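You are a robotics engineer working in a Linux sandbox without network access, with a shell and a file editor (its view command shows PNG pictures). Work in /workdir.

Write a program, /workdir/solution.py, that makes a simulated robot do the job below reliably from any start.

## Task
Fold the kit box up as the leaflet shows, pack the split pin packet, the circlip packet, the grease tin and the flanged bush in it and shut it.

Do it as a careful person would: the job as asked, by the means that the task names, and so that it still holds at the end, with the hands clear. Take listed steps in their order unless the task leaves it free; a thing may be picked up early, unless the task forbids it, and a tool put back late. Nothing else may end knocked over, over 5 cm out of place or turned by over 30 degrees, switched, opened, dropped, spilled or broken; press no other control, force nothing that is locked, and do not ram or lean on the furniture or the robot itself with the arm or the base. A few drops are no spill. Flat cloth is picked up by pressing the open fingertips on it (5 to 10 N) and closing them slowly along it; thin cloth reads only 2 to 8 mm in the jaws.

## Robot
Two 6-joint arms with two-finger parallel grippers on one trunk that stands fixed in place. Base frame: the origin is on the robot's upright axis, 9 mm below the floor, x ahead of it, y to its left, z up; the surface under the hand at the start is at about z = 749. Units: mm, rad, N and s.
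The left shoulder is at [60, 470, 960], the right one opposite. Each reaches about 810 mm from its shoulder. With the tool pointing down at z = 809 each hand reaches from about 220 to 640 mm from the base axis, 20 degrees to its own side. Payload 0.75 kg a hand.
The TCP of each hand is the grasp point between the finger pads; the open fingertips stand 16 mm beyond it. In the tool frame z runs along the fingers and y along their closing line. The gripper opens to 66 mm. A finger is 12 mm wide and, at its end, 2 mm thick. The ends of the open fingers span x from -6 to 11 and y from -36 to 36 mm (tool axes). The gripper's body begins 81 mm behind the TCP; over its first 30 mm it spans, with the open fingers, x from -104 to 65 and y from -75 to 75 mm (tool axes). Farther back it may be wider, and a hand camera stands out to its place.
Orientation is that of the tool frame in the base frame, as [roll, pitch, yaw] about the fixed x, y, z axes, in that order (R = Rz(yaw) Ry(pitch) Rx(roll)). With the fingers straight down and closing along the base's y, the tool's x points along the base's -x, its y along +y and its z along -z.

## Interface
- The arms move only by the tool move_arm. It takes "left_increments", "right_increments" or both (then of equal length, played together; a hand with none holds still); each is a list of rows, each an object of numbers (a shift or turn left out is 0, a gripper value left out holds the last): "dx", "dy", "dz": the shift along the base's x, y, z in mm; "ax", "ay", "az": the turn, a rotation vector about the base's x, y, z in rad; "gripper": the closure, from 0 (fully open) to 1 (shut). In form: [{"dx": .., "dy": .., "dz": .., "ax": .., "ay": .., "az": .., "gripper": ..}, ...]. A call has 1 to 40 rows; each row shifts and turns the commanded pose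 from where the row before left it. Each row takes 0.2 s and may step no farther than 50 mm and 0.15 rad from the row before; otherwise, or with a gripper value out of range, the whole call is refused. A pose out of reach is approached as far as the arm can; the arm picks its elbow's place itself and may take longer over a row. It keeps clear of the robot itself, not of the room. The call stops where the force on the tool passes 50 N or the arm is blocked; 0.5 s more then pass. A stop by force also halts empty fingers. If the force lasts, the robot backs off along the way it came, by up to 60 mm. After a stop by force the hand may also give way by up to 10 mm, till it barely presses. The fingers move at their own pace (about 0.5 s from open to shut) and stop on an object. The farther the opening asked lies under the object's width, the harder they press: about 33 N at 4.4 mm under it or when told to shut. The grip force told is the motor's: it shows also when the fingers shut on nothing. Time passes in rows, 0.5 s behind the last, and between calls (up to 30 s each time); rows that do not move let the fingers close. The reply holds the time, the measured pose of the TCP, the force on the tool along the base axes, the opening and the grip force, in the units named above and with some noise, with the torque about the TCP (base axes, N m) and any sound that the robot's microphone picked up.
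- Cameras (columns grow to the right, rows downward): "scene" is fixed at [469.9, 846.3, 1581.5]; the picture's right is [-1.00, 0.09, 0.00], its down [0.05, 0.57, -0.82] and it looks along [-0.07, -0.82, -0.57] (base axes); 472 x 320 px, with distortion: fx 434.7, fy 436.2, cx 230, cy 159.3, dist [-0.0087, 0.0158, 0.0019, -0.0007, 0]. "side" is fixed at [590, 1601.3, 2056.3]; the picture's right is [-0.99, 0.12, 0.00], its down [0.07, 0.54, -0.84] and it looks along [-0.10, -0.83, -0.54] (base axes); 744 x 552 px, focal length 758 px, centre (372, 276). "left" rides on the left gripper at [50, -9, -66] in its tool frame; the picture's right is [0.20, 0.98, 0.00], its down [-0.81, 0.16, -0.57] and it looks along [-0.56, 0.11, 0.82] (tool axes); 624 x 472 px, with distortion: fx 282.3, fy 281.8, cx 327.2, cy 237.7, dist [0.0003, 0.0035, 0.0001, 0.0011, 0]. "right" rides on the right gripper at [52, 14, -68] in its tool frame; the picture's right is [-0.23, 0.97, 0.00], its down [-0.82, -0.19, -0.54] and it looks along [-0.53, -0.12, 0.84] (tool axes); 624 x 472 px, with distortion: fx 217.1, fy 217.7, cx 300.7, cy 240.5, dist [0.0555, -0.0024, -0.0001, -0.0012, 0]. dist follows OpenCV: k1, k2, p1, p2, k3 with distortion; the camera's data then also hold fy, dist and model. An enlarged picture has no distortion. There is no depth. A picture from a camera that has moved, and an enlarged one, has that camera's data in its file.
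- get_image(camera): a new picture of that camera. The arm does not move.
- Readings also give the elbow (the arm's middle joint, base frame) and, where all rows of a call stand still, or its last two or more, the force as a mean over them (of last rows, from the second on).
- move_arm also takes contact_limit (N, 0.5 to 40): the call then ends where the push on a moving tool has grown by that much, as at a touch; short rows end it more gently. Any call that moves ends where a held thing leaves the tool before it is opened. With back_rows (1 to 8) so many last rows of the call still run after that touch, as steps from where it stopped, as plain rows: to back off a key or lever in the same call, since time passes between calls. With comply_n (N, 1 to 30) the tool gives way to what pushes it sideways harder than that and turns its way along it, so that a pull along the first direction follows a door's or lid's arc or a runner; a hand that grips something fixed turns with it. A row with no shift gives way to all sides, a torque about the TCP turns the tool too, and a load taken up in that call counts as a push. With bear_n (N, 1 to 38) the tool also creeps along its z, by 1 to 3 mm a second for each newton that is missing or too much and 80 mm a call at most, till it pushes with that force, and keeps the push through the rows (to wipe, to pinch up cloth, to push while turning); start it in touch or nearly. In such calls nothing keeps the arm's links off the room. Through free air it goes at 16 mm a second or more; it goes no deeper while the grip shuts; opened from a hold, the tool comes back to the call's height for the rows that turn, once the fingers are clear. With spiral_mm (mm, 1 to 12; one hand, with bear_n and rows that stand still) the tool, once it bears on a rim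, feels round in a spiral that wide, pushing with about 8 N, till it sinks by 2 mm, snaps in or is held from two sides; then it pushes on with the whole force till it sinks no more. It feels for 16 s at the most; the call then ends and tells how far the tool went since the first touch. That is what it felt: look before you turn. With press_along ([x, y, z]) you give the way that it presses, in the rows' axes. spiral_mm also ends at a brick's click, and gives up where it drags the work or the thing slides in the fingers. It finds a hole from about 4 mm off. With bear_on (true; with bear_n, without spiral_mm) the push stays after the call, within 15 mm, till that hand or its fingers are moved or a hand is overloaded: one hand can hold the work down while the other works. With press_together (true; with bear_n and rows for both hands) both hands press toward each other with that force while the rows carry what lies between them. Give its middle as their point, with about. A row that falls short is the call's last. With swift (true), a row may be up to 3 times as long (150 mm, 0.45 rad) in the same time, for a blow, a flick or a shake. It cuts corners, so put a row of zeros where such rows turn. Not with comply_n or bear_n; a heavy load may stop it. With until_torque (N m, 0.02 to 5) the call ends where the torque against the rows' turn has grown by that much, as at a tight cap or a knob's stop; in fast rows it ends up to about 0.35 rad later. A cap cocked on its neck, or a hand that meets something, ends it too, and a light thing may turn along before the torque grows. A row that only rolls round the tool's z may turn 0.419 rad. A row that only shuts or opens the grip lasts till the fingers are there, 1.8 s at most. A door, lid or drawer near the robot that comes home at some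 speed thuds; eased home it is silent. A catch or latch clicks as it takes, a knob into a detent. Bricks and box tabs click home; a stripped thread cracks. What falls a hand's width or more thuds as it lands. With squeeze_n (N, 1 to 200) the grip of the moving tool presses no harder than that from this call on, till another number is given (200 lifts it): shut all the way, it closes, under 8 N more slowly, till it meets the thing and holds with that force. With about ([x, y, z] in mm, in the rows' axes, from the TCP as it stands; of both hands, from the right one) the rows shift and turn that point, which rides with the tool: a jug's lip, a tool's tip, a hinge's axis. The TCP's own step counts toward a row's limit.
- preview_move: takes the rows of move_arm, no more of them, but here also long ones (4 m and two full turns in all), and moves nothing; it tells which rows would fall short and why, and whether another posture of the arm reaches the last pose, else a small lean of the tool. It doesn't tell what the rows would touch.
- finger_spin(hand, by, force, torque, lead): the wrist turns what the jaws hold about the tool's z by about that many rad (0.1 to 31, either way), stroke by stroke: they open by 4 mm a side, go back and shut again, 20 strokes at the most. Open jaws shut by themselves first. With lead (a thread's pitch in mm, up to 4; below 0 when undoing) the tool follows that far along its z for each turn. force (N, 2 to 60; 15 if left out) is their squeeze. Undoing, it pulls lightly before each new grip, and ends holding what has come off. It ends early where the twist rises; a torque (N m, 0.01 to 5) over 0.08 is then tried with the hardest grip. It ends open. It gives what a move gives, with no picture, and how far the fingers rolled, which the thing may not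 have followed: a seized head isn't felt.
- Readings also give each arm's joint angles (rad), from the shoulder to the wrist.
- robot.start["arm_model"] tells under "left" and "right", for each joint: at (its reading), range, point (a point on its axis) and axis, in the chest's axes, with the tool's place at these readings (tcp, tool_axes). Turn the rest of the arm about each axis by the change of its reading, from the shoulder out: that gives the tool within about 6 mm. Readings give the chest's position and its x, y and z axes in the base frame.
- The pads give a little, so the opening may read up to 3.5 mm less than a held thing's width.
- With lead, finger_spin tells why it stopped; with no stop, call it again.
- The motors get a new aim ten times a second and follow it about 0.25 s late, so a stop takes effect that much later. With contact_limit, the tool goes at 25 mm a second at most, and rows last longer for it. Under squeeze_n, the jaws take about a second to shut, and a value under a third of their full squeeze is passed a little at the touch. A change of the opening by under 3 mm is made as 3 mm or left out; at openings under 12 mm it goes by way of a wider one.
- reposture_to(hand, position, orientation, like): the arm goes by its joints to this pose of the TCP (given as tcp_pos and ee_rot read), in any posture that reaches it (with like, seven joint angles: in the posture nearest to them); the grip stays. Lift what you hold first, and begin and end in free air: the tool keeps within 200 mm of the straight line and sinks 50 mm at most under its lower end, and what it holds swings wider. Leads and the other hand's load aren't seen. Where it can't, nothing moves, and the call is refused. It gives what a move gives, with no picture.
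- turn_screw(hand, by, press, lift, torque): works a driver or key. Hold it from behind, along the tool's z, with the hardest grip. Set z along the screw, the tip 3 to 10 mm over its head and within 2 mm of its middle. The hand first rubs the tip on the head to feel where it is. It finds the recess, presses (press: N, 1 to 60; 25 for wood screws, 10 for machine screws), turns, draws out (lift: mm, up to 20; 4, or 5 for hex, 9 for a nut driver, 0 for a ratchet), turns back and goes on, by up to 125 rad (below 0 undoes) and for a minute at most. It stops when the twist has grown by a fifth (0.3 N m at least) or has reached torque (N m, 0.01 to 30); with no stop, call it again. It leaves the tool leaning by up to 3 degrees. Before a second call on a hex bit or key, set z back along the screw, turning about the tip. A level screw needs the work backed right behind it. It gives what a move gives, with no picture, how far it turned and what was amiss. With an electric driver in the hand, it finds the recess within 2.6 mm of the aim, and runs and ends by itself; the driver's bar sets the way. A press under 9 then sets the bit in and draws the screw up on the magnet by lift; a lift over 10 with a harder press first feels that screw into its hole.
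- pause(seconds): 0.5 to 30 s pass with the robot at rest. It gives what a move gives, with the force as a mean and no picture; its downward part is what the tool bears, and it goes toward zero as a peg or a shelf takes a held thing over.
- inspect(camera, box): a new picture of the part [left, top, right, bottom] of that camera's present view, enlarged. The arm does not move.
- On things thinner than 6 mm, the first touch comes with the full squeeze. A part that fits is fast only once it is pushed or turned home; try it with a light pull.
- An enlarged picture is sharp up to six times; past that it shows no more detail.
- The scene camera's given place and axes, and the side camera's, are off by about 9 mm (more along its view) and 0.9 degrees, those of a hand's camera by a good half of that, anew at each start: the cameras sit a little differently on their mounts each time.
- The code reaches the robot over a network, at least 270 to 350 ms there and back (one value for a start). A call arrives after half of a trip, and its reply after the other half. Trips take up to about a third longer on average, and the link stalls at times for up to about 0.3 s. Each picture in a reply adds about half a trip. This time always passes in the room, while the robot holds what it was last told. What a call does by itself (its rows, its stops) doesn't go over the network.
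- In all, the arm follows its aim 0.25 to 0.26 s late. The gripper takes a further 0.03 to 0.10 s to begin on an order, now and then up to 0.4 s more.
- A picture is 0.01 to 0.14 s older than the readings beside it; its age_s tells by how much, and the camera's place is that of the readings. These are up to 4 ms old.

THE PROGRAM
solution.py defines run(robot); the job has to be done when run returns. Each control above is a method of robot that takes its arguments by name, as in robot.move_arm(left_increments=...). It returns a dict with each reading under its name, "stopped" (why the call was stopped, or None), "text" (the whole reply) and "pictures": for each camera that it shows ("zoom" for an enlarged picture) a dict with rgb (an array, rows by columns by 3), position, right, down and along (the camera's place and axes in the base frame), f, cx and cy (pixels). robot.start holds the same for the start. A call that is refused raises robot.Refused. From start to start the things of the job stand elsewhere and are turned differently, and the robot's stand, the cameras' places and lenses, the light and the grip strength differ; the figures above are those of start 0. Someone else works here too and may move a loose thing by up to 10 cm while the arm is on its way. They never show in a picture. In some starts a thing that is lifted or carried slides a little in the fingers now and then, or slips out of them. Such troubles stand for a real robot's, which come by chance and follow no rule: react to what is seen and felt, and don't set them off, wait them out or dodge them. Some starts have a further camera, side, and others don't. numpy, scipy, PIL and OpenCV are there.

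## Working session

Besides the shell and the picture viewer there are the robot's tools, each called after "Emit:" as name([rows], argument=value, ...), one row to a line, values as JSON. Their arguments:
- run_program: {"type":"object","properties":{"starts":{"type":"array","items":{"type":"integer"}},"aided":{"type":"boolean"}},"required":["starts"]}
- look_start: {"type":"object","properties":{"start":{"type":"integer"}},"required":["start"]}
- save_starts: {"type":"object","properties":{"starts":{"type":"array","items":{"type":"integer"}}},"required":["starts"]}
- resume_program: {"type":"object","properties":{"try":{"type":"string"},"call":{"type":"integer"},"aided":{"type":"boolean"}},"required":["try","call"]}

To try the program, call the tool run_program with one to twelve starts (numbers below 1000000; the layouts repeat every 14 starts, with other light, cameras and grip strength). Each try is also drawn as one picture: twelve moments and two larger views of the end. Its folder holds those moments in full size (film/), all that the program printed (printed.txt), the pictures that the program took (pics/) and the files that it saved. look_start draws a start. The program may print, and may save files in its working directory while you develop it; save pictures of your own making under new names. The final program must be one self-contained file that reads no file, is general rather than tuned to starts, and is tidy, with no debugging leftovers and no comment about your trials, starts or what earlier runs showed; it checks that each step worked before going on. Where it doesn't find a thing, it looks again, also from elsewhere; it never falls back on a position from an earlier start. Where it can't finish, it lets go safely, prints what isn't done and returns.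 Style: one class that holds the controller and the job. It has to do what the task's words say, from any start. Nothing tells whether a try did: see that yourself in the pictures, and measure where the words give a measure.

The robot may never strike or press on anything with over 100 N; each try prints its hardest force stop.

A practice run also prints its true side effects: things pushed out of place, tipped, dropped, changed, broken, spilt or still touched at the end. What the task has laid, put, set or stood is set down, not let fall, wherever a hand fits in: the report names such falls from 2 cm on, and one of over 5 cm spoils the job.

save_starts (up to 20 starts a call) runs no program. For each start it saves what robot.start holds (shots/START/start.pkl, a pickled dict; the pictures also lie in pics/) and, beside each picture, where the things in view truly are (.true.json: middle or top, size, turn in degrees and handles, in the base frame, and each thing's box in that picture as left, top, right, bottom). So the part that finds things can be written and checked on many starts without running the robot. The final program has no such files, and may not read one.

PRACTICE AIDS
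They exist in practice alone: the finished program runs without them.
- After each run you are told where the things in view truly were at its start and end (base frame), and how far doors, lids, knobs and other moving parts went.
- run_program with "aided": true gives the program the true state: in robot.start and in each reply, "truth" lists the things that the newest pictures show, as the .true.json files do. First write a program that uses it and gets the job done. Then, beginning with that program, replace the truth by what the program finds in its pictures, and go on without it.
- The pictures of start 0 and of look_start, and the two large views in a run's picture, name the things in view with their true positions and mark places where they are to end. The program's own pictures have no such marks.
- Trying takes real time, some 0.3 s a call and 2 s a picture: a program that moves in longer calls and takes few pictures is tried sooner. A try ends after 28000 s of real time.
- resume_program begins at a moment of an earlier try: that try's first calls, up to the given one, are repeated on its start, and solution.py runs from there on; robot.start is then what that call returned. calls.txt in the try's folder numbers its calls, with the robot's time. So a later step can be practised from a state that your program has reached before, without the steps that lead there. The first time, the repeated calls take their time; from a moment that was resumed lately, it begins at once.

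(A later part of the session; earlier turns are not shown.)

```bash
cd /workdir; sed -n 305,425p dev/core.py
```

```text
                    if self.push[hand].any():
                        tracks.setdefault(hand, [(self.goal[hand], self.push[hand], self.width[hand])])
                    self.resume(hand)
                slip = re.search(r'row (\d+).*left the tool', fault)
                if not slip:
                    raise RuntimeError(f"a move was {fault.split(' (the')[0]}")
                print('  slip stop', slip[1])  # dev
                count = int(slip[1]) - (done + int(slip[1]) == length)
            done += count
        for hand in tracks:
            if hand + ' hand out of reach' in self.now['text']:
                print('  out of reach', hand)  # dev
                self.resume(hand)
                if norm((self.tip(hand) - self.tip_at(hand, tracks[hand][-1][0]))[:3, 3]) > 12:
                    raise RuntimeError(f'the {hand} hand fell short')
            elif free and norm(self.push[hand]) < .01:
                self.learn_lag(hand, np.abs(self.goal[hand] - before[hand]).max())

    def resume(self, hand):
        """Takes the commanded pose up again after a stop, which leaves the arm floating where it is."""
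        q = self.goal[hand] = self.joints(hand)
        self.push[hand], self.drift[hand] = np.zeros(3), np.zeros(6)
        self.aim[hand] = self.chain(hand, q - self.lag_terms(hand, q, self.drift[hand]) @ self.lag[hand])[2]
        self.lag_spread[hand][:6, :6] += np.diag([4, 4, 4, 12, 12, 12]) ** 2

    def track(self, hand, tips, speed, push=None, width=None, slack=.02):
        """Rows through the fingertip poses, eased in and out; push and width change on the way."""
        rate, last = min(.55, speed / 60), self.wanted(hand)
        postures, places, times = [self.goal[hand]], [-1], [0]
        for index, tip in enumerate(tips):
            length, angle = norm(tip[:3, 3] - last[:3, 3]), norm(turn_of(tip[:3, :3] @ last[:3, :3].T))
            count = int(max(length / 8, angle / .03)) + 1
            for share in np.arange(1, count + 1) / count:
                q = self.joints_for(hand, blend(last, tip, share), postures[-1])
                times.append(times[-1] + max(length / count / speed, angle / count / rate,
                                             np.abs(q - postures[-1]).max() / rate / 1.2, 1e-3))
                postures.append(q)
                places.append(index - 1 + share)
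            last = tip
        asked, postures = postures, np.clip(postures, LOW, HIGH)
        if np.abs(postures - asked)[1:].max() > slack:
            raise RuntimeError(f'the {hand} hand cannot reach')
        count = int(np.ceil(times[-1] / .2)) + 2
        pace = np.minimum(1, np.minimum(np.arange(1, count + 1) / 2, np.arange(count, 0, -1) / 3))
        pushes = np.vstack([self.push[hand], self.push[hand] if push is None else push])
        widths = np.atleast_1d(self.width[hand] if width is None else width)
        rows = []
        for share in np.cumsum(pace) / pace.sum():
            place = np.interp(share * times[-1], times, places)
            stage = share if len(pushes) == 2 else place + 1
            rows.append((np.array([np.interp(share * times[-1], times, column) for column in postures.T]),
                         np.array([np.interp(stage, np.arange(len(pushes)), column) for column in pushes.T]),
                         np.interp(place, np.arange(len(widths)), widths)))
        return rows

    def move(self, hand, *tips, speed=100, push=None, width=None, free=True):
        self.play({hand: self.track(hand, tips or [self.wanted(hand)], speed, push, width)}, free)

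    def withdraw(self, hand, *tips, speed=100):
        """A move away from the work, in which a joint may stay at its limit."""
        self.play({hand: self.track(hand, tips, speed, slack=np.inf)})

    def settle(self, hand, within=1.0):
        for _ in range(3):
            if norm(self.tip(hand)[:3, 3] - self.wanted(hand)[:3, 3]) < within:
                break
            goal, self.goal[hand] = self.goal[hand], self.joints(hand)
            self.play({hand: [(goal, self.push[hand], self.width[hand])]})

    def wait(self, seconds):
        if not self.dry:
            self.now = self.robot.pause(seconds=seconds)

    def swing(self, hand, q, width=None):
        """Goes through free air by the joints."""
        start = self.goal[hand]
        tips = [self.tip_at(hand, start + share * (q - start)) for share in np.linspace(0, 1, 13)[1:]]
        self.move(hand, *tips, speed=170, width=width)

    # ------------------------------------------------------------------ cameras

    @staticmethod
    def lens_pose(shot):
        u, _, v = np.linalg.svd(np.c_[shot['right'], shot['down'], shot['along']])
        return pose(u @ v, shot['position'])

    @staticmethod
    def pixels(shot, points):
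        """Projects points given in the camera's frame."""
        depth = np.maximum(points[..., 2], 1e-3)
        x, y = points[..., 0] / depth, points[..., 1] / depth
        k = shot.get('dist', np.zeros(5))
        r = np.minimum(x * x + y * y, 3.5)
        gain = 1 + r * (k[0] + r * (k[1] + r * k[4]))
        a, b = np.clip(x, -2, 2), np.clip(y, -2, 2)
        u = x * gain + 2 * k[2] * a * b + k[3] * (r + 2 * a * a)
        v = y * gain + 2 * k[3] * a * b + k[2] * (r + 2 * b * b)
        return np.stack([shot['f'] * u + shot['cx'], shot.get('fy', shot['f']) * v + shot['cy']], -1)

    def hulls(self, hand, q, width):
        """The arm as convex lumps, each given by its corners."""
        _, points, tool = self.chain(hand, q + self.zero[hand])
        crank = points[1] + rz(q[0]) @ ry(q[1]) @ (UPPER_ARM * EZ)
        return ([put(tool, (FINGER + width / 2 * EY) * [1, s, 1]) for s in (1, -1)]
                + [put(tool, list(itertools.product(*block))) for block in BLOCKS]
                + [np.r_[points[2] + BALL, points[3] + BALL], np.r_[points[1] + 1.6 * BALL, points[2] + BALL, crank + BALL]])

    def shoot(self, camera, about=None, radius=200):
        """A picture with its true camera pose and a mask of what the arms leave in sight."""
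        if about is None:
            shot = dict(self.robot.get_image(camera=camera)['pictures'][camera])
        else:
            lens = self.lens[camera]
            centre = put(inv(self.fixed[camera]), about)
            middle, reach = self.pixels(lens, centre), lens['f'] * radius / centre[2] * np.array([1.25, .85])
            size = 2 * np.array([lens['cx'], lens['cy']])
            frame = np.r_[np.clip(middle - reach, 0, size - 40), np.clip(middle + reach, 30, size - 10)]
            shot = dict(self.robot.inspect(camera=camera, box=[int(v) for v in frame])['pictures']['zoom'])
        shot['name'] = camera
        if camera in HANDS:
            shot['q'] = self.joints(camera)
```

```bash
cd /workdir; sed -n 1,380p dev/job.py
```

```text
from see import *

RIGHT, LEFT = 'right', 'left'
FRONT = ('front', 'top', 'inner')
NOTHING = np.zeros((0, 3))
HOOK = 44
LOCKED = {'front': 90, 'top': 86, 'inner': 94, ('side', 1): 89, ('side', -1): 89, ('front ear', 1): 90, ('front ear', -1): 90}
PINCHED = {'front': 90, 'top': 68, 'inner': 111, ('front ear', 1): 90, ('front ear', -1): 90}
KNACKS = (-2.3, 10, 1.08, 4), (-2.1, 8, 1.35, 7), (-2.8, 14, 1.35, 7), (-1.9, 6, 1.2, 5)      # lean, squeeze, push, pull
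SLOTS = (0, 32), (0, -23), (-54, 5), (54, 5)
INSIDE = 'box', 'heap'


def ray(angle):
    return np.array([np.cos(rad(angle)), 0, np.sin(rad(angle))])


def held(point, lean=0, flip=1, slant=0):
    """Fingertips at a point, closing along x, leaning toward x and slanting toward y (degrees)."""
    return pose(ry(rad(lean)) @ rx(rad(-slant)) @ np.c_[flip * EY, flip * EX, -EZ], point)


def raised(tip, height):
    return pose(place=(0, 0, height)) @ tip


def backed(tip, way):
    return tip @ pose(place=(0, 0, -way))


def ranked(*choices):
    """All combinations of the choices, each a dict of value and cost, the cheapest first."""
    return sorted(((sum(c[v] for c, v in zip(choices, values)), values) for values in itertools.product(*choices)),
                  key=lambda entry: entry[0])


def costs(values, rate=0, best=0):
    return {value: rate * abs(value - best) if rate else 0 for value in values}


FLIPS, ALONG_SIDE = costs((1, -1)), costs((-45, -20, 0, 20, 45), .05)


class Job(See):
    things = np.zeros((0, 3))
    spare, attempt, squared, taken = 18, 0, (), None

    def crease(self, name, along=0, fold=None):
        """A frame on a crease: x runs out over the flat panel, z stands on its parent's inner face."""
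        parent, point, axis, _ = PANELS[name]
        out = np.cross(EZ, axis)
        return (self.box @ self.frames({**self.fold, **(fold or {})})[parent]
                @ pose(np.c_[out, -axis, EZ], np.r_[point, CARD / 2] + along * np.abs(axis)))

    def pointing(self, hand, place, lean, swivel, roll):
        """The tool's axes when it leans toward its own shoulder, or `swivel` degrees off that way."""
        bearing = np.arctan2(*(self.shoulder[hand] - place)[1::-1]) + rad(swivel)
        return rz(bearing) @ ry(rad(lean)) @ rz(rad(roll - swivel)) @ rx(np.pi)

    # ------------------------------------------------------------------ room

    def arm_cloud(self, hand, q=None, width=None):
        _, points, tool = self.chain(hand, (self.goal[hand] if q is None else q) + self.zero[hand])
        finger = FINGER + (self.width[hand] if width is None else width) / 2 * EY
        return np.concatenate([put(tool, np.r_[SHELL, finger, finger * [1, -1, 1]]),
                               *(spot + BALL for spot in np.linspace(points[2], points[3], 8))])

    def card_cloud(self, without=(), fold=None):
        frames = self.frames({**self.fold, **(fold or {})})
        cloud = np.concatenate([
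            put(frames[name], lattice([*zip(np.min(panel[3], 0), np.max(panel[3], 0)), (1.5, 1.5)], 12))
            for name, panel in PANELS.items() if name not in without])
        return put(self.box, cloud[cloud[:, 2] > 9])

    def room(self, hand, q, width, rigid, card):
        """What an arm's posture has to spare, in about mm, and what limits it."""
        rooms = dict(limits=60 * min(*(q - LOW), *(HIGH - q)) - 2, wrist=60 * (q[4] - .15))
        if min(rooms.values()) > -1:
            _, points, tool = self.chain(hand, q + self.zero[hand])
            finger = FINGER + width / 2 * EY
            shell = put(tool, np.concatenate([SHELL, finger, finger * [1, -1, 1]]))
            height = shell[:, 2] - self.box[2, 3]
            rooms.update(platform=np.maximum(shell[:, 0] - 185, shell[:, 2] - 845).min(),
                         bench=min(2 * (height[:len(SHELL)].min() - 3), 10 * (height.min() + 4)))
        rooms = {name: min(value, 4 * value) for name, value in rooms.items()}
        for name, cloud, margin in (('thing', rigid, 8), ('card', card, -3)):
            if len(cloud) and min(rooms.values()) > -4:
                way = unit(points[3] - points[2])
                along = np.clip((cloud - points[2]) @ way, 0, FOREARM)
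                gap = norm(cloud - points[2] - along[:, None] * way, axis=1).min() - 34
                local = (cloud - tool[:3, 3]) @ tool[:3, :3]
                local = local[(np.abs(local - (-19, 0, -105)) < (115, 105, 150)).all(1)]
                if len(local):
                    outside = np.maximum(BLOCKS[:, None, :, 0] - local, local - BLOCKS[:, None, :, 1])
                    local[:, 1] = np.abs(local[:, 1]) - width / 2
                    gap = min(gap, (norm(np.maximum(outside, 0), axis=2) + np.minimum(outside.max(2), 0)).min(),
                              (local @ FINGER_FACES[:, :3].T + FINGER_FACES[:, 3]).max(1).min())
                rooms[name] = gap - margin
        return min((value, name) for name, value in rooms.items())

    def mind_platform(self, folds):
        """The card's points on its way through these folds, which must stay clear of the robot's platform."""
        sweep = np.concatenate([self.card_cloud(fold=fold) for fold in folds])
        gap = sweep[:, 0].min() - PLATFORM[:, 0].max() + 6
        if gap < -4:
            raise RuntimeError('the card would meet the platform')
        self.spare = min(self.spare, gap)
        return sweep

    def check_grip(self, hand, low, high):
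        if not self.dry and not low < self.now[hand + '_gripper_width'] < high:
            raise RuntimeError(f'the {hand} hand has no hold')

    def postures(self, hand, tips, q=None):
        for tip in tips:
            q = self.joints_for(hand, tip, q)
            yield q

    def choose(self, hand, path, options, width=OPEN, rigid=None, card=(), need=-4):
        """The option whose path has the most room for its cost; `rigid` may hold a cloud for each of its poses."""
        rigid = self.arm_cloud(OTHER[hand]) if rigid is None else rigid
        clouds = [np.r_[self.things, cloud] for cloud in (rigid if isinstance(rigid, list) else [rigid])]
        if self.attempt:
            extras = np.random.default_rng(self.attempt).uniform(0, 2, len(options))
            options = sorted(((cost + extra, option) for (cost, option), extra in zip(options, extras)), key=lambda entry: entry[0])
        best, found = -np.inf, None
        why = {}  # dev
        for cost, option in options:
            least = (18, '')
            if least[0] - cost <= best:
                break
            for q, cloud in zip(self.postures(hand, path(*option)), itertools.cycle(clouds)):
                least = min(least, self.room(hand, q, width, cloud, card))
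                if least[0] <= max(best + cost, need):
                    why[least[1]] = why.get(least[1], 0) + 1  # dev
                    break
            else:
                best, found, tightest = least[0] - cost, option, least
        if found is None:
            self.note(why)
            raise RuntimeError(f'the {hand} hand has no room')
        self.note('choose', hand[0], found, tightest[1], round(tightest[0]))
        self.spare = min(self.spare, tightest[0])
        return found

    def reach(self, hand, tip, width, height=40):
        """Goes up, across and down to a fingertip pose, clear of everything."""
        rigid, card = np.r_[self.things, self.arm_cloud(OTHER[hand])], self.card_cloud()
        here, last = self.wanted(hand), self.joints_for(hand, tip, None)
        best, tips, rigid = -np.inf, None, np.r_[rigid, card]
        for cost, (level, detour) in ranked(costs((70, 100, 140, 190, 250), .017), costs((0, .5, 1), 4)):
            if 12 - cost <= best:
                break
            level += self.box[2, 3]
            up, over = raised(here, max(level - here[2, 3], 0)), raised(tip, max(level - tip[2, 3], height))
            a = np.clip(self.joints_for(hand, up, self.goal[hand]), LOW + .04, HIGH - .04)
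            b = self.joints_for(hand, over, last)
            shares = np.linspace(0, 1, 13)[:, None]
            across = a + shares * (b - a) + 4 * detour * shares * (1 - shares) * (self.rest[hand] - (a + b) / 2)
            least = min(12, *(self.room(hand, q, OPEN, rigid, ())[0] for q in across))
            if least > -5 and least - cost > best:
                best, tips = least - cost, [self.tip_at(hand, q) for q in across]
        if tips is None:
            raise RuntimeError(f'the {hand} hand has no free way')
        self.move(hand, *tips, speed=170, push=(0, 0, 0), width=(self.width[hand], width))
        self.move(hand, tip, speed=70)
        self.settle(hand)

    def away(self, hand):
        self.reach(hand, self.tip_at(hand, self.rest[hand]), self.width[hand], 0)

    def lift(self, hand, height=60):
        self.move(hand, raised(self.wanted(hand), 4), speed=20, push=(0, 0, 0), free=False)
        self.withdraw(hand, raised(self.wanted(hand), height))

    def swept(self, hand, tips, width):
        return np.concatenate([self.arm_cloud(hand, q, width) for q in self.postures(hand, tips)])

    def stand(self, hand, spots, width, rigid=None, card=None):
        """Where the fingertips can stand on the flat card: open, they stand level; shut, not so flat that they dig in."""
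        def path(spot, lean, swivel, roll):
            place = put(self.box, (*spot, CARD))
            axes = self.pointing(hand, place, lean, swivel, roll + swivel)
            tip = pose(axes, place + (5 * abs(axes[2, 0]) + 2 * abs(axes[2, 1])) * EZ)
            return [tip, raised(tip, 35), raised(tip, 70)]
        options = ranked(spots, costs((0, 15, 25, 35, 45, 55), .1), costs(range(-90, 91, 30), .02),
                         costs((0, 180) if width else (-135, -90, -45, 0, 45, 90, 135), .01))
        options = [(cost, way) for cost, way in options if np.tan(rad(way[1])) * abs(np.sin(rad(way[3]))) < .72]
        return path(*self.choose(hand, path, options, width, rigid, self.card_cloud() if card is None else card))[0]

    def press(self, hand, tip, width, force=14):
        self.reach(hand, raised(tip, 6), width)
        self.move(hand, tip, speed=15, push=(0, 0, -force))
        self.ease(hand)

    def ease(self, hand, most=33):
        if not self.dry and self.now[hand + '_force'][2] > most + 2:
            self.move(hand, push=self.push[hand] * most / self.now[hand + '_force'][2])

    def shift(self, target):
        spots = {(x, y): norm((x, y - 40)) / 20 for x in (-40, 0, 40) for y in (0, 40, 95, 150)}
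        tip = self.stand(RIGHT, spots, OPEN)
        end = target @ inv(self.box) @ tip
        self.press(RIGHT, tip, OPEN)
        way = unit(end[:3, 3] - tip[:3, 3])
        self.move(RIGHT, push=4 * way - 14 * EZ)
        self.move(RIGHT, end, speed=30)
        self.tell('dragged', RIGHT)
        self.move(RIGHT, pose(place=(self.tip(RIGHT) - end)[:3, 3] * [1, 1, 0]) @ end, speed=30, push=-14 * EZ)
        self.lift(RIGHT)
        self.look(place=target)

    # ------------------------------------------------------------------ flat panels

    def span(self, name, foot, lean, width, flip, along, slant):
        """One fingertip stands on a panel's parent; the other lies farther out, raised by the lean."""
        low = CARD / 2 + 5 * abs(np.sin(rad(slant))) * np.cos(rad(lean)) + 2 * np.sin(rad(max(lean, 0)))
        return self.crease(name, along) @ held(np.array([foot, 0, low]) + width / 2 * ray(lean), -lean, flip, slant)

    def catch(self, name, length, foot, way):
        """Stands astride a flat panel and takes its edge off the bench; the inner finger has to bear on the card."""
        lean, squeeze, weight, pull = KNACKS[self.attempt % len(KNACKS)]
        downs = [self.span(name, foot, share * lean, length - foot, *way) for share in (1, .74, .48)]
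        self.squeeze = 200
        self.reach(RIGHT, raised(downs[0], 5), OPEN)
        for down in downs:
            if self.pressing(RIGHT):
                self.move(RIGHT, raised(down, 6), speed=20, push=(0, 0, 0), free=False)
                self.move(RIGHT, width=OPEN, free=False)
            self.move(RIGHT, down, speed=10, push=-12 * EZ)
            self.tell('down', RIGHT)
            self.move(RIGHT, width=length - foot - 2)
            self.move(RIGHT, push=-np.clip(42 - self.now['right_force'][2], 12, 24) * EZ)
            self.tell('caught', RIGHT)
            if self.dry or self.now['right_grasp_force'] > 1.5:
                break
        self.ease(RIGHT, 30)
        push, self.squeeze = weight * self.push[RIGHT] - pull * self.crease(name)[:3, 0], squeeze
        self.move(RIGHT, self.span(name, foot, 2, length - foot, *way), speed=4, push=push, width=length)
        self.tell('raised', RIGHT)
        return push

    def prise(self, name, length, alongs, top=36):
        """Raises a flat panel by its edge: one finger stands on its parent, the other draws the edge in."""
        foot = length - 58

        def path(*way):
            return [self.span(name, foot, lean, 58 + foot * lean / 90, *way) for lean in np.linspace(0, top, 6)]
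        way = self.choose(RIGHT, path, ranked(FLIPS, alongs, costs(range(-20, 21, 10), .2)), card=self.card_cloud([name]))
        tips, push, raised_by = path(*way), self.catch(name, length, foot, way), 0
        for self.squeeze, part, most in ((self.squeeze, tips[1:3], 40), (self.squeeze, tips[3:4], 30), (min(self.squeeze, 8), tips[4:], 26)):
            self.move(RIGHT, *part, speed=12, push=push * min(1, most / norm(push)), width=length)
            self.tell('prised', RIGHT)
            raised_by += 7.7 * (self.dry or self.now['right_grasp_force'] > 2.5)
        back = [self.span(name, foot, lean, OPEN - 2, *way) for lean in (*np.linspace(top, 20, 4), 0)]
        self.move(RIGHT, push=-8 * EZ)
        self.move(RIGHT, tips[-1], back[0], speed=7, width=(length - foot / 2, OPEN), push=-3 * EZ)
        self.move(RIGHT, *back[1:-1], speed=30)
        self.move(RIGHT, raised(back[-2], 8), speed=20, push=(0, 0, 0))
        self.move(RIGHT, raised(back[-1], 50))
        self.look({name: raised_by})

    def undercut(self, name, length, alongs):
        """Raises a panel too slippery to prise: its edge rides up the outer finger, then the inner one presses its parent down."""
        stages = ((8, -.8, 5, 0, 8), (0, -.8, 5, 0, 8), (0, 10, 3, 0, 8), (0, 10, 3, 22, 8), (-3, 30, 24, 22, 0),
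                  (-17, 15, 3, 0, 0), (-20, 1.5, 0, 0, 0), (-14, 6, 0, 0, 0), (6, 12, 0, 0, 0))

        def path(flip, along, side):
            return [self.crease(name, along) @ pose(rz(-side * rad(twist)), (length + x, 0, z)) @ held(-OPEN / 2 * ray(-lean), lean, flip, side * slant)
                    for x, z, lean, slant, twist in stages]
        tips = path(*self.choose(RIGHT, path, ranked(FLIPS, alongs, FLIPS), card=self.card_cloud([name])))
        inward = -self.crease(name)[:3, 0]
        self.press(RIGHT, tips[0], OPEN, 3)
        self.move(RIGHT, tips[1], speed=10, push=8 * inward - 4 * EZ)
        self.move(RIGHT, *tips[2:5], speed=25, push=np.outer((8, 8, 5.5), inward))
        self.tell('undercut', RIGHT)
        self.move(RIGHT, *tips[5:7], speed=25, push=3 * inward - np.outer((3, 12), EZ))
        self.tell('undercut', RIGHT)
        self.move(RIGHT, *tips[7:], speed=20, push=np.zeros((2, 3)), free=False)
        self.lift(RIGHT)
        self.look({name: 23})

    def bend(self, name, length, final, alongs, then=()):
        """Takes a half raised panel by its faces and turns it about its crease."""
        angle = self.fold[name]
        depth = min(17, length * np.sin(rad(angle)) - 3)

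        def closing(now, flip, along, slant, lean):
            skew = rad(90 - now - lean)
            width = depth * np.tan(skew) + CARD / np.cos(skew)
            point = length * ray(now) - depth * ray(90 - lean) - (width / 2 - 1) * ray(-lean)
            return self.crease(name, along) @ held(point, lean, flip, slant), width

        def turning(fold, flip, along, slant):
            return self.crease(name, along, fold) @ held((length - depth) * ray(fold[name]), 90 - fold[name], flip, slant)

        def path(*way):
            folds = [{name: now} for now in np.linspace(90 - way[3], final, 7)] + list(then)
            return [closing(angle, *way)[0]] + [turning(fold, *way[:3]) for fold in folds]
        way = self.choose(RIGHT, path, ranked(FLIPS, alongs, costs(range(-30, 31, 10), .2), costs((10, 5, 0), .2, 10)), 20,
                          card=self.card_cloud([key for key, panel in PANELS.items() if name in (key, panel[0])]))
        tips, widths = zip(*[closing(now, *way) for now in np.linspace(angle, 90 - way[3], 6)])
        self.squeeze = 30
        self.reach(RIGHT, tips[0], min(widths[0] + 20, OPEN))
        self.move(RIGHT, width=0, free=False)
        self.move(RIGHT, *tips[:2], speed=8, free=False)
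        self.move(RIGHT, *tips[2:], speed=15, free=False)
        self.tell('pinched', RIGHT)
        self.check_grip(RIGHT, .9, 9)
        self.move(RIGHT, *path(*way)[2:8], speed=20, free=False)
        self.tell('bent', RIGHT)
        return way[:3], length - depth

    def let_back(self, name, way, radius):
        flip, along, slant = way
        tips = [self.crease(name, along) @ held(radius * ray(now), 90 - now, flip, slant) for now in np.linspace(132, 78, 5)]
        self.wait(4)
        self.move(RIGHT, *tips, speed=25, free=False)
        self.move(RIGHT, width=30, free=False)
        self.withdraw(RIGHT, backed(self.wanted(RIGHT), 45))
        self.look({name: 78})

    def overfold(self, name, alongs, foot, stages, seconds):
        """One finger stands on a panel's parent, the other bends the panel so far that it will spring back to square."""
        widths = [width for _, width in stages]

        def path(*way):
            return [self.span(name, foot, *stage, *way) for stage in stages]
        tips = path(*self.choose(RIGHT, path, ranked(FLIPS, alongs, costs(range(-20, 21, 10), .2)), 20, card=self.card_cloud([name])))
        self.squeeze = 200
        self.press(RIGHT, tips[0], OPEN, 16)
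        self.tell('stood', RIGHT)
        self.move(RIGHT, *tips, speed=10, width=widths)
        self.wait(seconds)
        self.tell('flat', RIGHT)
        self.move(RIGHT, *tips[::-1], speed=20, width=widths[::-1], push=-8 * EZ)
        self.lift(RIGHT, 70)

    def raise_side(self, name):
        self.mind_platform([{name: 25}, {name: 138}])
        self.clear(LEFT)
        if self.fold[name] < (19.5 if self.attempt else 15):
            self.prise(name, 49.2, ALONG_SIDE)
        if 15 <= self.fold[name] <= 67:
            self.let_back(name, *self.bend(name, 49.2, 138, ALONG_SIDE))

    def square_side(self, name):
        """Sets a raised side upright; its ears give way outward meanwhile."""
        self.mind_platform([{name: 90}, {name: 138}])
        self.clear(LEFT)
        self.overfold(name, ALONG_SIDE, -40, ((16, OPEN), (29, 55), (35, 43), (36, 32), (35, 24), (26, 21)), 4)
        self.squared = {*self.squared, name}
        self.look({name: 88, ('front ear', name[1]): -15, ('back ear', name[1]): -15})

    # ------------------------------------------------------------------ one hand holds, one pushes

    def pressing(self, hand):
        return self.push[hand][2] < -5

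    def clear(self, hand):
        if self.pressing(hand):
            self.lift(hand)
        if np.abs(self.goal[hand] - self.rest[hand]).max() > .05:
            self.away(hand)

    def pair(self, hand, path, options, width, rigid, card, partner):
        """A way for one hand, and what `partner` chooses for the other beside it."""
        spare, plans = self.spare, []
        while len(plans) < 6 and all(plan[0] < 8 for plan in plans):
            self.spare, way = 18, None
            try:
                way = self.choose(hand, path, options, width, rigid, card)
                other = partner([self.arm_cloud(hand, q, width) for q in self.postures(hand, path(*way))])
                plans.append((self.spare, way, other))
            except RuntimeError:
                plans += [(-np.inf, None, None)] * (2 if way else 6)
            options = [option for option in options if option[1] != way]
        least, way, other = max(plans, key=lambda plan: plan[0])
        self.spare = min(spare, least)
        if way is None:
```

```bash
cd /workdir; sed -n 381,740p dev/job.py
```

```text
            raise RuntimeError('the hands have no room')
        return way, other

    def team_up(self, hand, path, options, width, spots, moving, folds, stance=0, later=NOTHING):
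        """Chooses a way for one hand, and sets the other on the card where it is out of that way."""
        holder, card = OTHER[hand], self.card_cloud(moving)
        sweep = self.mind_platform(folds)
        if self.pressing(holder) and self.room(holder, self.goal[holder], stance, (), sweep)[0] > 0:
            with contextlib.suppress(RuntimeError):
                return self.choose(hand, path, options, width, None, card, 5)
        way, stand = self.pair(hand, path, options, width, later, card,
                               lambda clouds: self.stand(holder, spots, stance, np.concatenate(clouds), sweep))
        self.clear(hand)
        if self.pressing(holder):
            self.lift(holder)
        self.press(holder, stand, stance, 25 if stance else 14)
        return way

    def fold_ear(self, name):
        side, start = ('side', name[1]), max(self.fold[name], self.fold[name] / 3)
        folds = [{name: angle, side: np.interp(angle, (0, 90), (min(self.fold[side] + 6, 88), 87))}
                 for angle in np.linspace(start, 138, 9)]

        def path(flip, radius, slant):
            tips = [self.crease(name, 4 * name[1], fold) @ pose(ry(-rad(fold[name]))) for fold in folds]
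            up = np.sign(tips[0][2, 1])
            grip = pose(rz(up * rad(slant)) @ np.c_[flip * up * EX, flip * EZ, -up * EY], radius * EX)
            tips = [tip @ grip for tip in tips]
            return [raised(tips[0], 50)] + tips + [raised(tips[5], 50)]
        corner = self.crease(name)[:3, 3]
        spots = {(x, y): max(0, 220 - norm(put(self.box, (x, y, 0)) - corner)) / 40
                 for x in (-80, -40, 0, 40, 80) for y in (-160, -100, -40, 30)}
        options = ranked(FLIPS, costs((40, 32), .3, 40), costs((0, 10, 20, 30), .12))
        tips = path(*self.team_up(RIGHT, path, options, 20, spots, [name, side], folds[::2]))[1:-1]
        self.squeeze = 30
        self.reach(RIGHT, tips[0], 40 - min(start, 0))
        self.move(RIGHT, width=0, free=False)
        self.check_grip(RIGHT, .9, 9)
        self.move(RIGHT, *tips[1:], speed=35, free=False)
        self.tell('ear', RIGHT)
        self.wait(4)
        self.move(RIGHT, *tips[-2:4:-1], speed=35, free=False)
        self.move(RIGHT, width=30, free=False)
        self.withdraw(RIGHT, raised(self.wanted(RIGHT), 50))
        self.look({name: 80})

    def follow(self, tip):
        """Takes the box to have slid back or forth as far as the right hand stands off this pose."""
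        self.box = self.box @ pose(place=EY * (self.box[:3, 1] @ (self.tip(RIGHT) - tip)[:3, 3]))

    def start_front(self):
        """Creases the front wall's top first: the right hand prises the edge up, the left sweeps it over."""
        points = 49.2 * EX + [(95, 0, 50), (59, 0, 9), (40, 0, 7), (31, 0, 20), (22, 0, 33), 41 * ray(64), 42 * ray(74)]

        def sweep(along, lean, slant, twist):
            return [self.crease('front', along) @ pose(rz(rad(twist)), point) @ held(-15 * ray(-lean), lean, 1, slant) for point in points]

        def hold(*way):
            return [self.span('top', -6, lean, width, *way) for lean, width in ((0, 60), (10, 59.4), (19, 58.8), (21, OPEN), (36, OPEN))]

        def partner(clouds):
            options = ranked(costs((-85, -60), .05, -85), costs((30, 40, 45, 50, 55), .2, 40), costs(range(-40, 21, 10), .1),
                             costs(range(-45, 16, 15), .1))
            return self.choose(LEFT, sweep, options, 30, [np.concatenate(clouds[::2]), *[np.r_[clouds[2], clouds[4]]] * 2, *clouds[4:] * 4], card)
        card = self.card_cloud(FRONT)
        self.mind_platform([{'top': 25, 'inner': 10}])
        options = ranked(FLIPS, costs((0, 25), .08, 25), costs(range(-10, 21, 10), .15))
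        right, left = self.pair(RIGHT, hold, options, OPEN, NOTHING, card, partner)
        self.clear(RIGHT)
        if self.pressing(LEFT):
            self.lift(LEFT)
        self.reach(LEFT, sweep(*left)[0], 30, 0)
        if self.fold['top'] > 15:
            self.press(RIGHT, hold(*right)[4], OPEN, 16)
            self.move(LEFT, sweep(*left)[1], speed=40, free=False)
        else:
            push = self.catch('top', 54.1, -6, right)
            self.squeeze = min(self.squeeze, 11)
            self.move(RIGHT, *hold(*right)[1:3], speed=15, push=push, width=54)
            self.tell('prised', RIGHT)
            if not self.dry and self.now['right_grasp_force'] < 2.5 and self.fold['top'] + self.fold['inner'] < 10:
                raise RuntimeError('the edge did not come up')
            self.follow(hold(*right)[2])
            self.move(LEFT, *sweep(*left)[1:3], speed=40, free=False)
            self.tell('under', LEFT, RIGHT)
            self.move(RIGHT, push=push / 2)
            self.move(RIGHT, *hold(*right)[2:4], speed=7, width=(57, OPEN), push=push / 2 * EZ)
            self.move(RIGHT, hold(*right)[4], speed=30)
        self.move(RIGHT, push=-19 * EZ - self.box[:3, 1])
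        self.ease(RIGHT, 28)
        self.tell('leaned', LEFT, RIGHT)
        self.follow(hold(*right)[4])
        tips = sweep(*left)
        self.move(LEFT, tips[2], speed=40, free=False)
        self.move(LEFT, *tips[3:], speed=20, push=[6 * self.crease('front')[:3, :3] @ ray(a) for a in (105, 120, 132, 142)])
        self.tell('top', LEFT, RIGHT)
        self.move(LEFT, *tips[-2:2:-1], raised(tips[1], 12), tips[0], speed=40, push=(0, 0, 0), free=False)
        self.move(RIGHT, push=-3 * EZ)
        self.move(RIGHT, hold(*right)[3], speed=30)
        self.lift(RIGHT)
        self.look({'top': 33, 'inner': 2})

    def push_front(self):
        """The left hand's lower fingertip raises the front wall against the sides and bears on it; the right hand holds the floor."""
        front, top, inner = (self.fold[name] for name in FRONT)
        first, last, forces = ((6, 20, 5), (74, 20, 5), (0, 2, 4, 4, 4, 4)) if front < 20 else ((6, 2, 0), (88, 6, 1), (0, 1, 1, 2, 2, 3))
        stages = np.array([(front, top, inner), *np.linspace(np.add(first, (front, top, inner)), np.add(last, (0, top, inner)), 5),
                           (86, 80, inner + 5)])
        stages[:, 1] = np.minimum(stages[:, 1], np.maximum(167 - inner - stages[:, 0], top))
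        points = [49.2 * ray(a) + 7 * ray(b) + (14 if inner < 40 else 3) * ray(c) - 2 * ray(c + 90) for a, b, c in stages.cumsum(1)]
        points.insert(0, points[0] + (36 * ray(14) if front < 20 else max(38 * ray(front + top + inner)[0] + 14, 20) * EX))

        def path(along, first, more, slant, twist):
            leans = np.interp([point[0] for point in points], (-25, 70), (first + more, first))
            tips = [self.crease('front', along) @ pose(rz(rad(twist)), point) @ held(-OPEN / 2 * ray(-lean), lean, 1, slant)
                    for point, lean in zip(points, leans)]
            return [raised(tips[0], 50), *tips]
        options = ranked(costs((-85, -60), .1, -85), costs(range(30, 56, 5), .2, 40), costs((0, 10, 20), .1),
                         costs(range(-30, 21, 10), .1), costs((0, -15, -30), .1))
        options = [option for option in options if sum(option[1][1:3]) <= 60 and sum(option[1][3:]) >= -45]
        spots = {(x, y): abs(x + 20) / 40 + y / 5 for x in (-50, -20, 20, 50) for y in (10, 25, 40)}
        hook = self.hooking(self.swept(LEFT, path(-85, 45, 10, -10, -30)[-1:], OPEN))
        folds = [dict(zip(FRONT, stage)) for stage in stages[::2]]
        later = [NOTHING] * len(points) + [self.swept(RIGHT, hook[:6:2], HOOK)]
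        way = self.team_up(LEFT, path, options, OPEN, spots, FRONT, folds, OPEN, later)
        self.move(RIGHT, push=self.push[RIGHT] * EZ - 2.5 * self.box[:3, 1])
        self.look()
        tips = path(*way)[1:]
        self.reach(LEFT, tips[0], OPEN)
        pushes = [force * self.crease('front')[:3, :3] @ ray(angle + 135) for force, angle in zip(forces, stages[:, 0])]
        self.move(LEFT, tips[1], speed=25, free=False)
        self.play({LEFT: self.track(LEFT, tips[2:4], 25, pushes[1:3]),
                   RIGHT: self.track(RIGHT, [self.wanted(RIGHT)], 25, self.push[RIGHT] - forces[2] * self.box[:3, 1])})
        self.tell('front', LEFT, RIGHT)
        self.move(LEFT, *tips[4:], speed=30, push=pushes[3:] + [2 * self.box[:3, 1] - 6 * EZ])
        self.tell('front', LEFT, RIGHT)
        self.move(LEFT, pose(place=-self.box[:3, 1]) @ self.tip(LEFT), speed=10, push=self.box[:3, 1] - 9 * EZ)
        self.tell('front', LEFT, RIGHT)
        if not 42 < (self.tip(LEFT) - self.box)[2, 3] - OPEN / 2 * abs(self.tip(LEFT)[2, 1]) < 72:
            raise RuntimeError('the finger is not on the front wall')
        self.lift(RIGHT)
        self.look({'front': 89, 'top': (stages[-1, 1] + top + 25) / 2, 'inner': inner + 3})
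        self.tell('front', LEFT)
        if self.fold['front'] < 68:
            raise RuntimeError('the front wall is not up')

    def leaning(self, spots, overhang, skew, least=40):
        """The ways in which the back of the left hand's shut fingers can lie on a wall's top edge."""
        def path(spot, lean, swivel, roll):
            place = put(self.box, spot)
            axes = self.pointing(LEFT, place, lean, swivel, roll + swivel)
            ahead = unit(axes[:, 2] * [1, 1, 0])
            tip = pose(axes, place + overhang * ahead + (2 - overhang * np.tan(rad(67.4 - lean))) * EZ)
            return [tip, raised(tip, 40)]
        options = []
        for cost, option in ranked(spots, costs(range(least, 66, 5), .2, 43), costs(range(-60, 61, 10), .05), costs((90, -90))):
            inward = -np.sign(option[0][0]) * EX if abs(option[0][0]) > 95 else EY
            square = unit(path(*option)[0][:2, 2]) @ (self.box[:3, :3] @ inward)[:2]
            if square > np.cos(rad(skew)):
                options.append((cost + 5 * (1 - square), option))
        return path, sorted(options)

    def lean_on(self, *where):
        path, options = self.leaning(*where)
        return path(*self.choose(LEFT, path, options, 0))[0]

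    def hooking(self, rigid=None):
        """The right hand's way over the front wall: the inner finger rolls it over, the outer one keeps it upright."""
        stages = ((-26, 82, 8, 56), (-36, 65, 8, 56), (-39, 49, 8, 56), (-41, 45, 6, 40), (-36, 28, -4, 38), (-33, 9.5, -11, 36),
                  (-5, 13, -11, 0), (-7, 12, -1, 0), (-10, 7.5, -11, 0), (-9, 15, 5, 0))

        def path(flip, along, slant, twist):
            return [self.crease('front', along) @ pose(rz(rad(twist))) @ held((x, 0, z) + width / 2 * ray(-lean), lean, flip, slant)
                    for x, z, lean, width in stages]
        options = ranked(FLIPS, costs((40, 55, 70), .1, 55), costs((-10, 0, 10, 20), .2), costs((0, 8, -8), .4))
        options = [option for option in options if option[1][1] + option[1][2] <= 80]
        return path(*self.choose(RIGHT, path, options, HOOK, rigid))

    def hook(self, tips):
        """The right hand rolls the inner wall down; where the ears are in its way, the left lets the front wall back."""
        self.squeeze = 200
        self.reach(RIGHT, self.box @ tips[0], 56, 20)
        for _ in range(4):
            self.move(RIGHT, *self.box @ tips[1:3], speed=20, push=np.outer((4, 6), -EZ))
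            self.tell('hook', RIGHT, LEFT)
            if (self.tip(RIGHT) - self.wanted(RIGHT))[2, 3] < 5:
                break
            self.move(RIGHT, self.box @ tips[0], speed=30, push=(0, 0, 0), free=False)
            self.move(LEFT, pose(place=2 * EZ - 5 * self.box[:3, 1]) @ self.wanted(LEFT), speed=10)
            self.tell('eased', LEFT)
        for force in (2, 4, 6):
            self.move(RIGHT, self.wanted(RIGHT), self.box @ tips[3], speed=10, push=force * self.box[:3, 1] - 8 * EZ, width=(self.width[RIGHT], 40))
            self.tell('hook', RIGHT)
            self.look({'front': 89, 'top': 82, 'inner': 20, ('front ear', 1): 90, ('front ear', -1): 90})
            short = (tips[3] - inv(self.box) @ self.tip(RIGHT))[1, 3]
            print('  short', round(short, 1))  # dev
            if short < 6 + force:
                break
        if short > 20:
            raise RuntimeError('the front wall does not come upright')
        self.move(RIGHT, self.wanted(RIGHT), *self.box @ tips[4:6], speed=15, push=np.outer((8, 8, 3), -EZ) + self.box[:3, 1], width=(40, 36, 36))
        self.tell('hook', RIGHT)
        self.move(LEFT, raised(self.tip(LEFT), 8), speed=8, push=(0, 0, 0), free=False)
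        self.withdraw(LEFT, backed(raised(self.wanted(LEFT), 10), 50))

    def pinch(self, tips, anew):
        """Shuts the right hand on the doubled wall; tabs that stick on the floor are eased by a low grip and a lift."""
        shut, upright, low, high = self.box @ tips
        self.squeeze = 200
        for count in range(7):
            if count or anew:
                self.move(RIGHT, low, speed=20, push=-2 * EZ, width=self.now['right_gripper_width'] + 7)
                self.tell('low', RIGHT)
                self.move(RIGHT, width=0)
                self.tell('low', RIGHT)
                self.move(RIGHT, high, speed=12, push=(0, 0, 0), free=False)
                self.tell('high', RIGHT)
            else:
                self.move(RIGHT, shut, speed=20, width=0, push=-EZ)
                self.tell('hook', RIGHT)
            self.move(RIGHT, upright, speed=20, push=-EZ)
            self.tell('hook', RIGHT)
            if self.dry or self.now['right_gripper_width'] < 10:
                break
        self.check_grip(RIGHT, 7, 18)
        across = tips[1]
        twist = pose(place=across[:3, 3]) @ pose(rz(-np.arctan(across[0, 1] / across[1, 1]))) @ pose(place=-across[:3, 3])
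        self.look(PINCHED, self.box @ twist)

    def press_ridge(self, planned):
        """The left hand presses the pinched wall's tabs home; for want of room the right draws the box back first."""
        for share in (.5, 1, None):
            try:
                tip = self.lean_on({(x, -63.5, 54): abs(x + 55) / 10 for x in (-70, -55)}, 15, 50)
                break
            except RuntimeError:
                if share is None:
                    raise
                target = blend(self.box, planned, share)
                self.move(RIGHT, target @ inv(self.box) @ self.wanted(RIGHT), speed=30)
                self.look(PINCHED, target)
        self.squeeze = 6
        self.move(RIGHT)
        self.press(LEFT, tip, 0, 12)
        for force in (20, 26, 32):
            self.tell('ridge', LEFT, RIGHT)
            if not self.clicked:
                self.move(RIGHT, push=(14 - force) * EZ)
                self.move(LEFT, tip, push=-force * EZ)
        self.move(RIGHT, width=14, push=(0, 0, 0), free=False)
        self.move(LEFT, push=-22 * EZ)
        self.tell('ridge', LEFT, RIGHT)

    def fold_front(self):
        planned, standing, self.clicked = self.box, self.fold['front'] > 80, self.dry
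        if not standing:
            self.push_front()
        tips = inv(self.box) @ self.hooking()
        if standing:
            self.reach(RIGHT, self.box @ tips[5], 36)
        else:
            self.hook(tips)
        self.lock(tips[6:], planned, standing)

    def lock(self, tips, planned, anew):
        for count in range(3):
            self.pinch(tips, anew or count)
            self.press_ridge(planned)
            if self.clicked:
                break
            self.lift(LEFT)
        else:
            raise RuntimeError('the tabs did not click')
        self.move(RIGHT, width=30, free=False)
        self.withdraw(RIGHT, backed(self.wanted(RIGHT), 60))
        self.lift(LEFT)
        self.fold.update(back=0, lid=0)
        self.look(LOCKED)
        self.check_lock()

    def check_lock(self):
        if self.clicked and self.fold['front'] > 78:
            self.fold.update(LOCKED)
            self.fast = {*self.fast, *LOCKED}

    def handles(self):
        """The panels by which the box can be slid: the walls that stand, or else a wing."""
        standing = [name for name in (('side', 1), ('side', -1), 'front', ('wing', 1)) if self.fold[name] > 60]
        return [name for name in standing if name != ('wing', 1)] or standing

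    def carry(self, target):
        """Slides the box to a new place by one of its walls."""
        def path(name, along, flip, slant):
            angle = self.fold[name]
            grip = inv(self.box) @ self.crease(name, along) @ held(28 * ray(angle) - 3.5 * (name == 'front') * EX, 90 - angle, flip, slant)
            tips = [blend(self.box, target, share) @ grip for share in np.linspace(0, 1, 5)]
            return [raised(tips[0], 50), *tips, raised(tips[-1], 50)]
        walls = costs(self.handles())
        options = ranked(walls, costs((0, 30) if ('wing', 1) in walls else (-40, 0, 40), .02), FLIPS, costs(range(-30, 31, 15), .1))
        tips = path(*self.choose(RIGHT, path, options, 30, card=self.card_cloud([*walls, *FRONT, ('front ear', 1), ('front ear', -1)])))
        self.squeeze = 20
        self.reach(RIGHT, tips[1], 36)
        self.move(RIGHT, width=0, free=False)
        self.check_grip(RIGHT, .9, 16)
        self.move(RIGHT, *tips[2:-1], speed=50, free=False)
        self.tell('carried', RIGHT)
        self.move(RIGHT, width=36, free=False)
        self.move(RIGHT, tips[-1])
        self.look(place=target)

    def hold_wall(self):
        if not self.pressing(LEFT):
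            self.clear(RIGHT)
            self.press(LEFT, self.lean_on({(-100, y, 50.7): abs(y - 20) / 8 for y in (-20, 0, 20)}, 27, 68), 0, 18)

    def fold_wing(self, name):
        alongs = costs((0, 14, 28), .1, 14)
        self.mind_platform([{name: 25}])
        self.clear(LEFT)
        if self.fold[name] < 17:
            self.prise(name, 40.8, alongs)
        if 17 <= self.fold[name] < 65:
            self.let_back(name, *self.bend(name, 40.8, 138, alongs))
        if self.fold[name] >= 65:
            self.overfold(name, alongs, -46, ((20, OPEN), (29, 54), (33, 41), (32, 31), (22, 23), (5, 20)), .5)
            self.look({name: 99})

    def raise_back(self):
        alongs = costs((-50, -25, 0, 25, 50), .03)
        self.hold_wall()
        if self.fold['flap'] < 17:
            (self.undercut if self.attempt % 2 else self.prise)('flap', 40.1, alongs)
        if self.fold['flap'] < 17:
            return
        stages = ((0, 0, 60), (12, 8, 48), (30, 12, 44), (50, 12, 42), (68, 12, 42), (85, 14, 42))
        (flip, along, slant), radius = self.bend('flap', 40.1, 98, alongs, [dict(zip(('back', 'lid', 'flap'), stage)) for stage in stages])
        tips = [self.crease('flap', along, {'back': back, 'lid': lid}) @ held(radius * ray(flap) + 3 * EX, 90 - flap, flip, slant)
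                for back, lid, flap in stages]
        pulls = [force * self.crease('back')[:3, :3] @ ray(stage[0] + 30) for force, stage in zip((3, 4, 3, 1, 0, 0), stages)]
        for tip, pull in zip(tips, pulls):
            self.move(RIGHT, tip, speed=45, push=pull, free=False)
            self.tell('back', RIGHT)
        self.wait(3)
        self.move(RIGHT, *tips[-2:2:-1], speed=50, free=False)
        self.move(RIGHT, width=30, free=False)
        self.withdraw(RIGHT, backed(self.wanted(RIGHT), 45))
        self.lift(LEFT)
        self.fast = {*self.fast, *itertools.product(('wing', 'back ear'), (1, -1))}
        self.look({'back': 38, 'lid': 6, 'flap': 45})

    def lower_lid(self):
        """The right hand brings the lid forward by its top, or from its hinge up if it is creased already."""
        start = np.array([self.fold['back'], self.fold['lid']])
        creased = start[1] > 28 and start.sum() > 80 and self.attempt % 3 < 2
        stages = [*np.linspace(start, (90, 54), 5), (89, 54)] if start[1] > 20 else [*np.linspace(start, (82, 18), 5), (89, 27), (89, 40), (89, 54)]
        sweep = [self.card_cloud(fold={'back': back, 'lid': lid}) for back, lid in stages]
        sweep = [cloud[cloud[:, 2] > self.box[2, 3] + 75] for cloud in sweep]

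        def by_top(along, rake, lean, roll):
            tips, hinge = [], self.crease('back', along)
```

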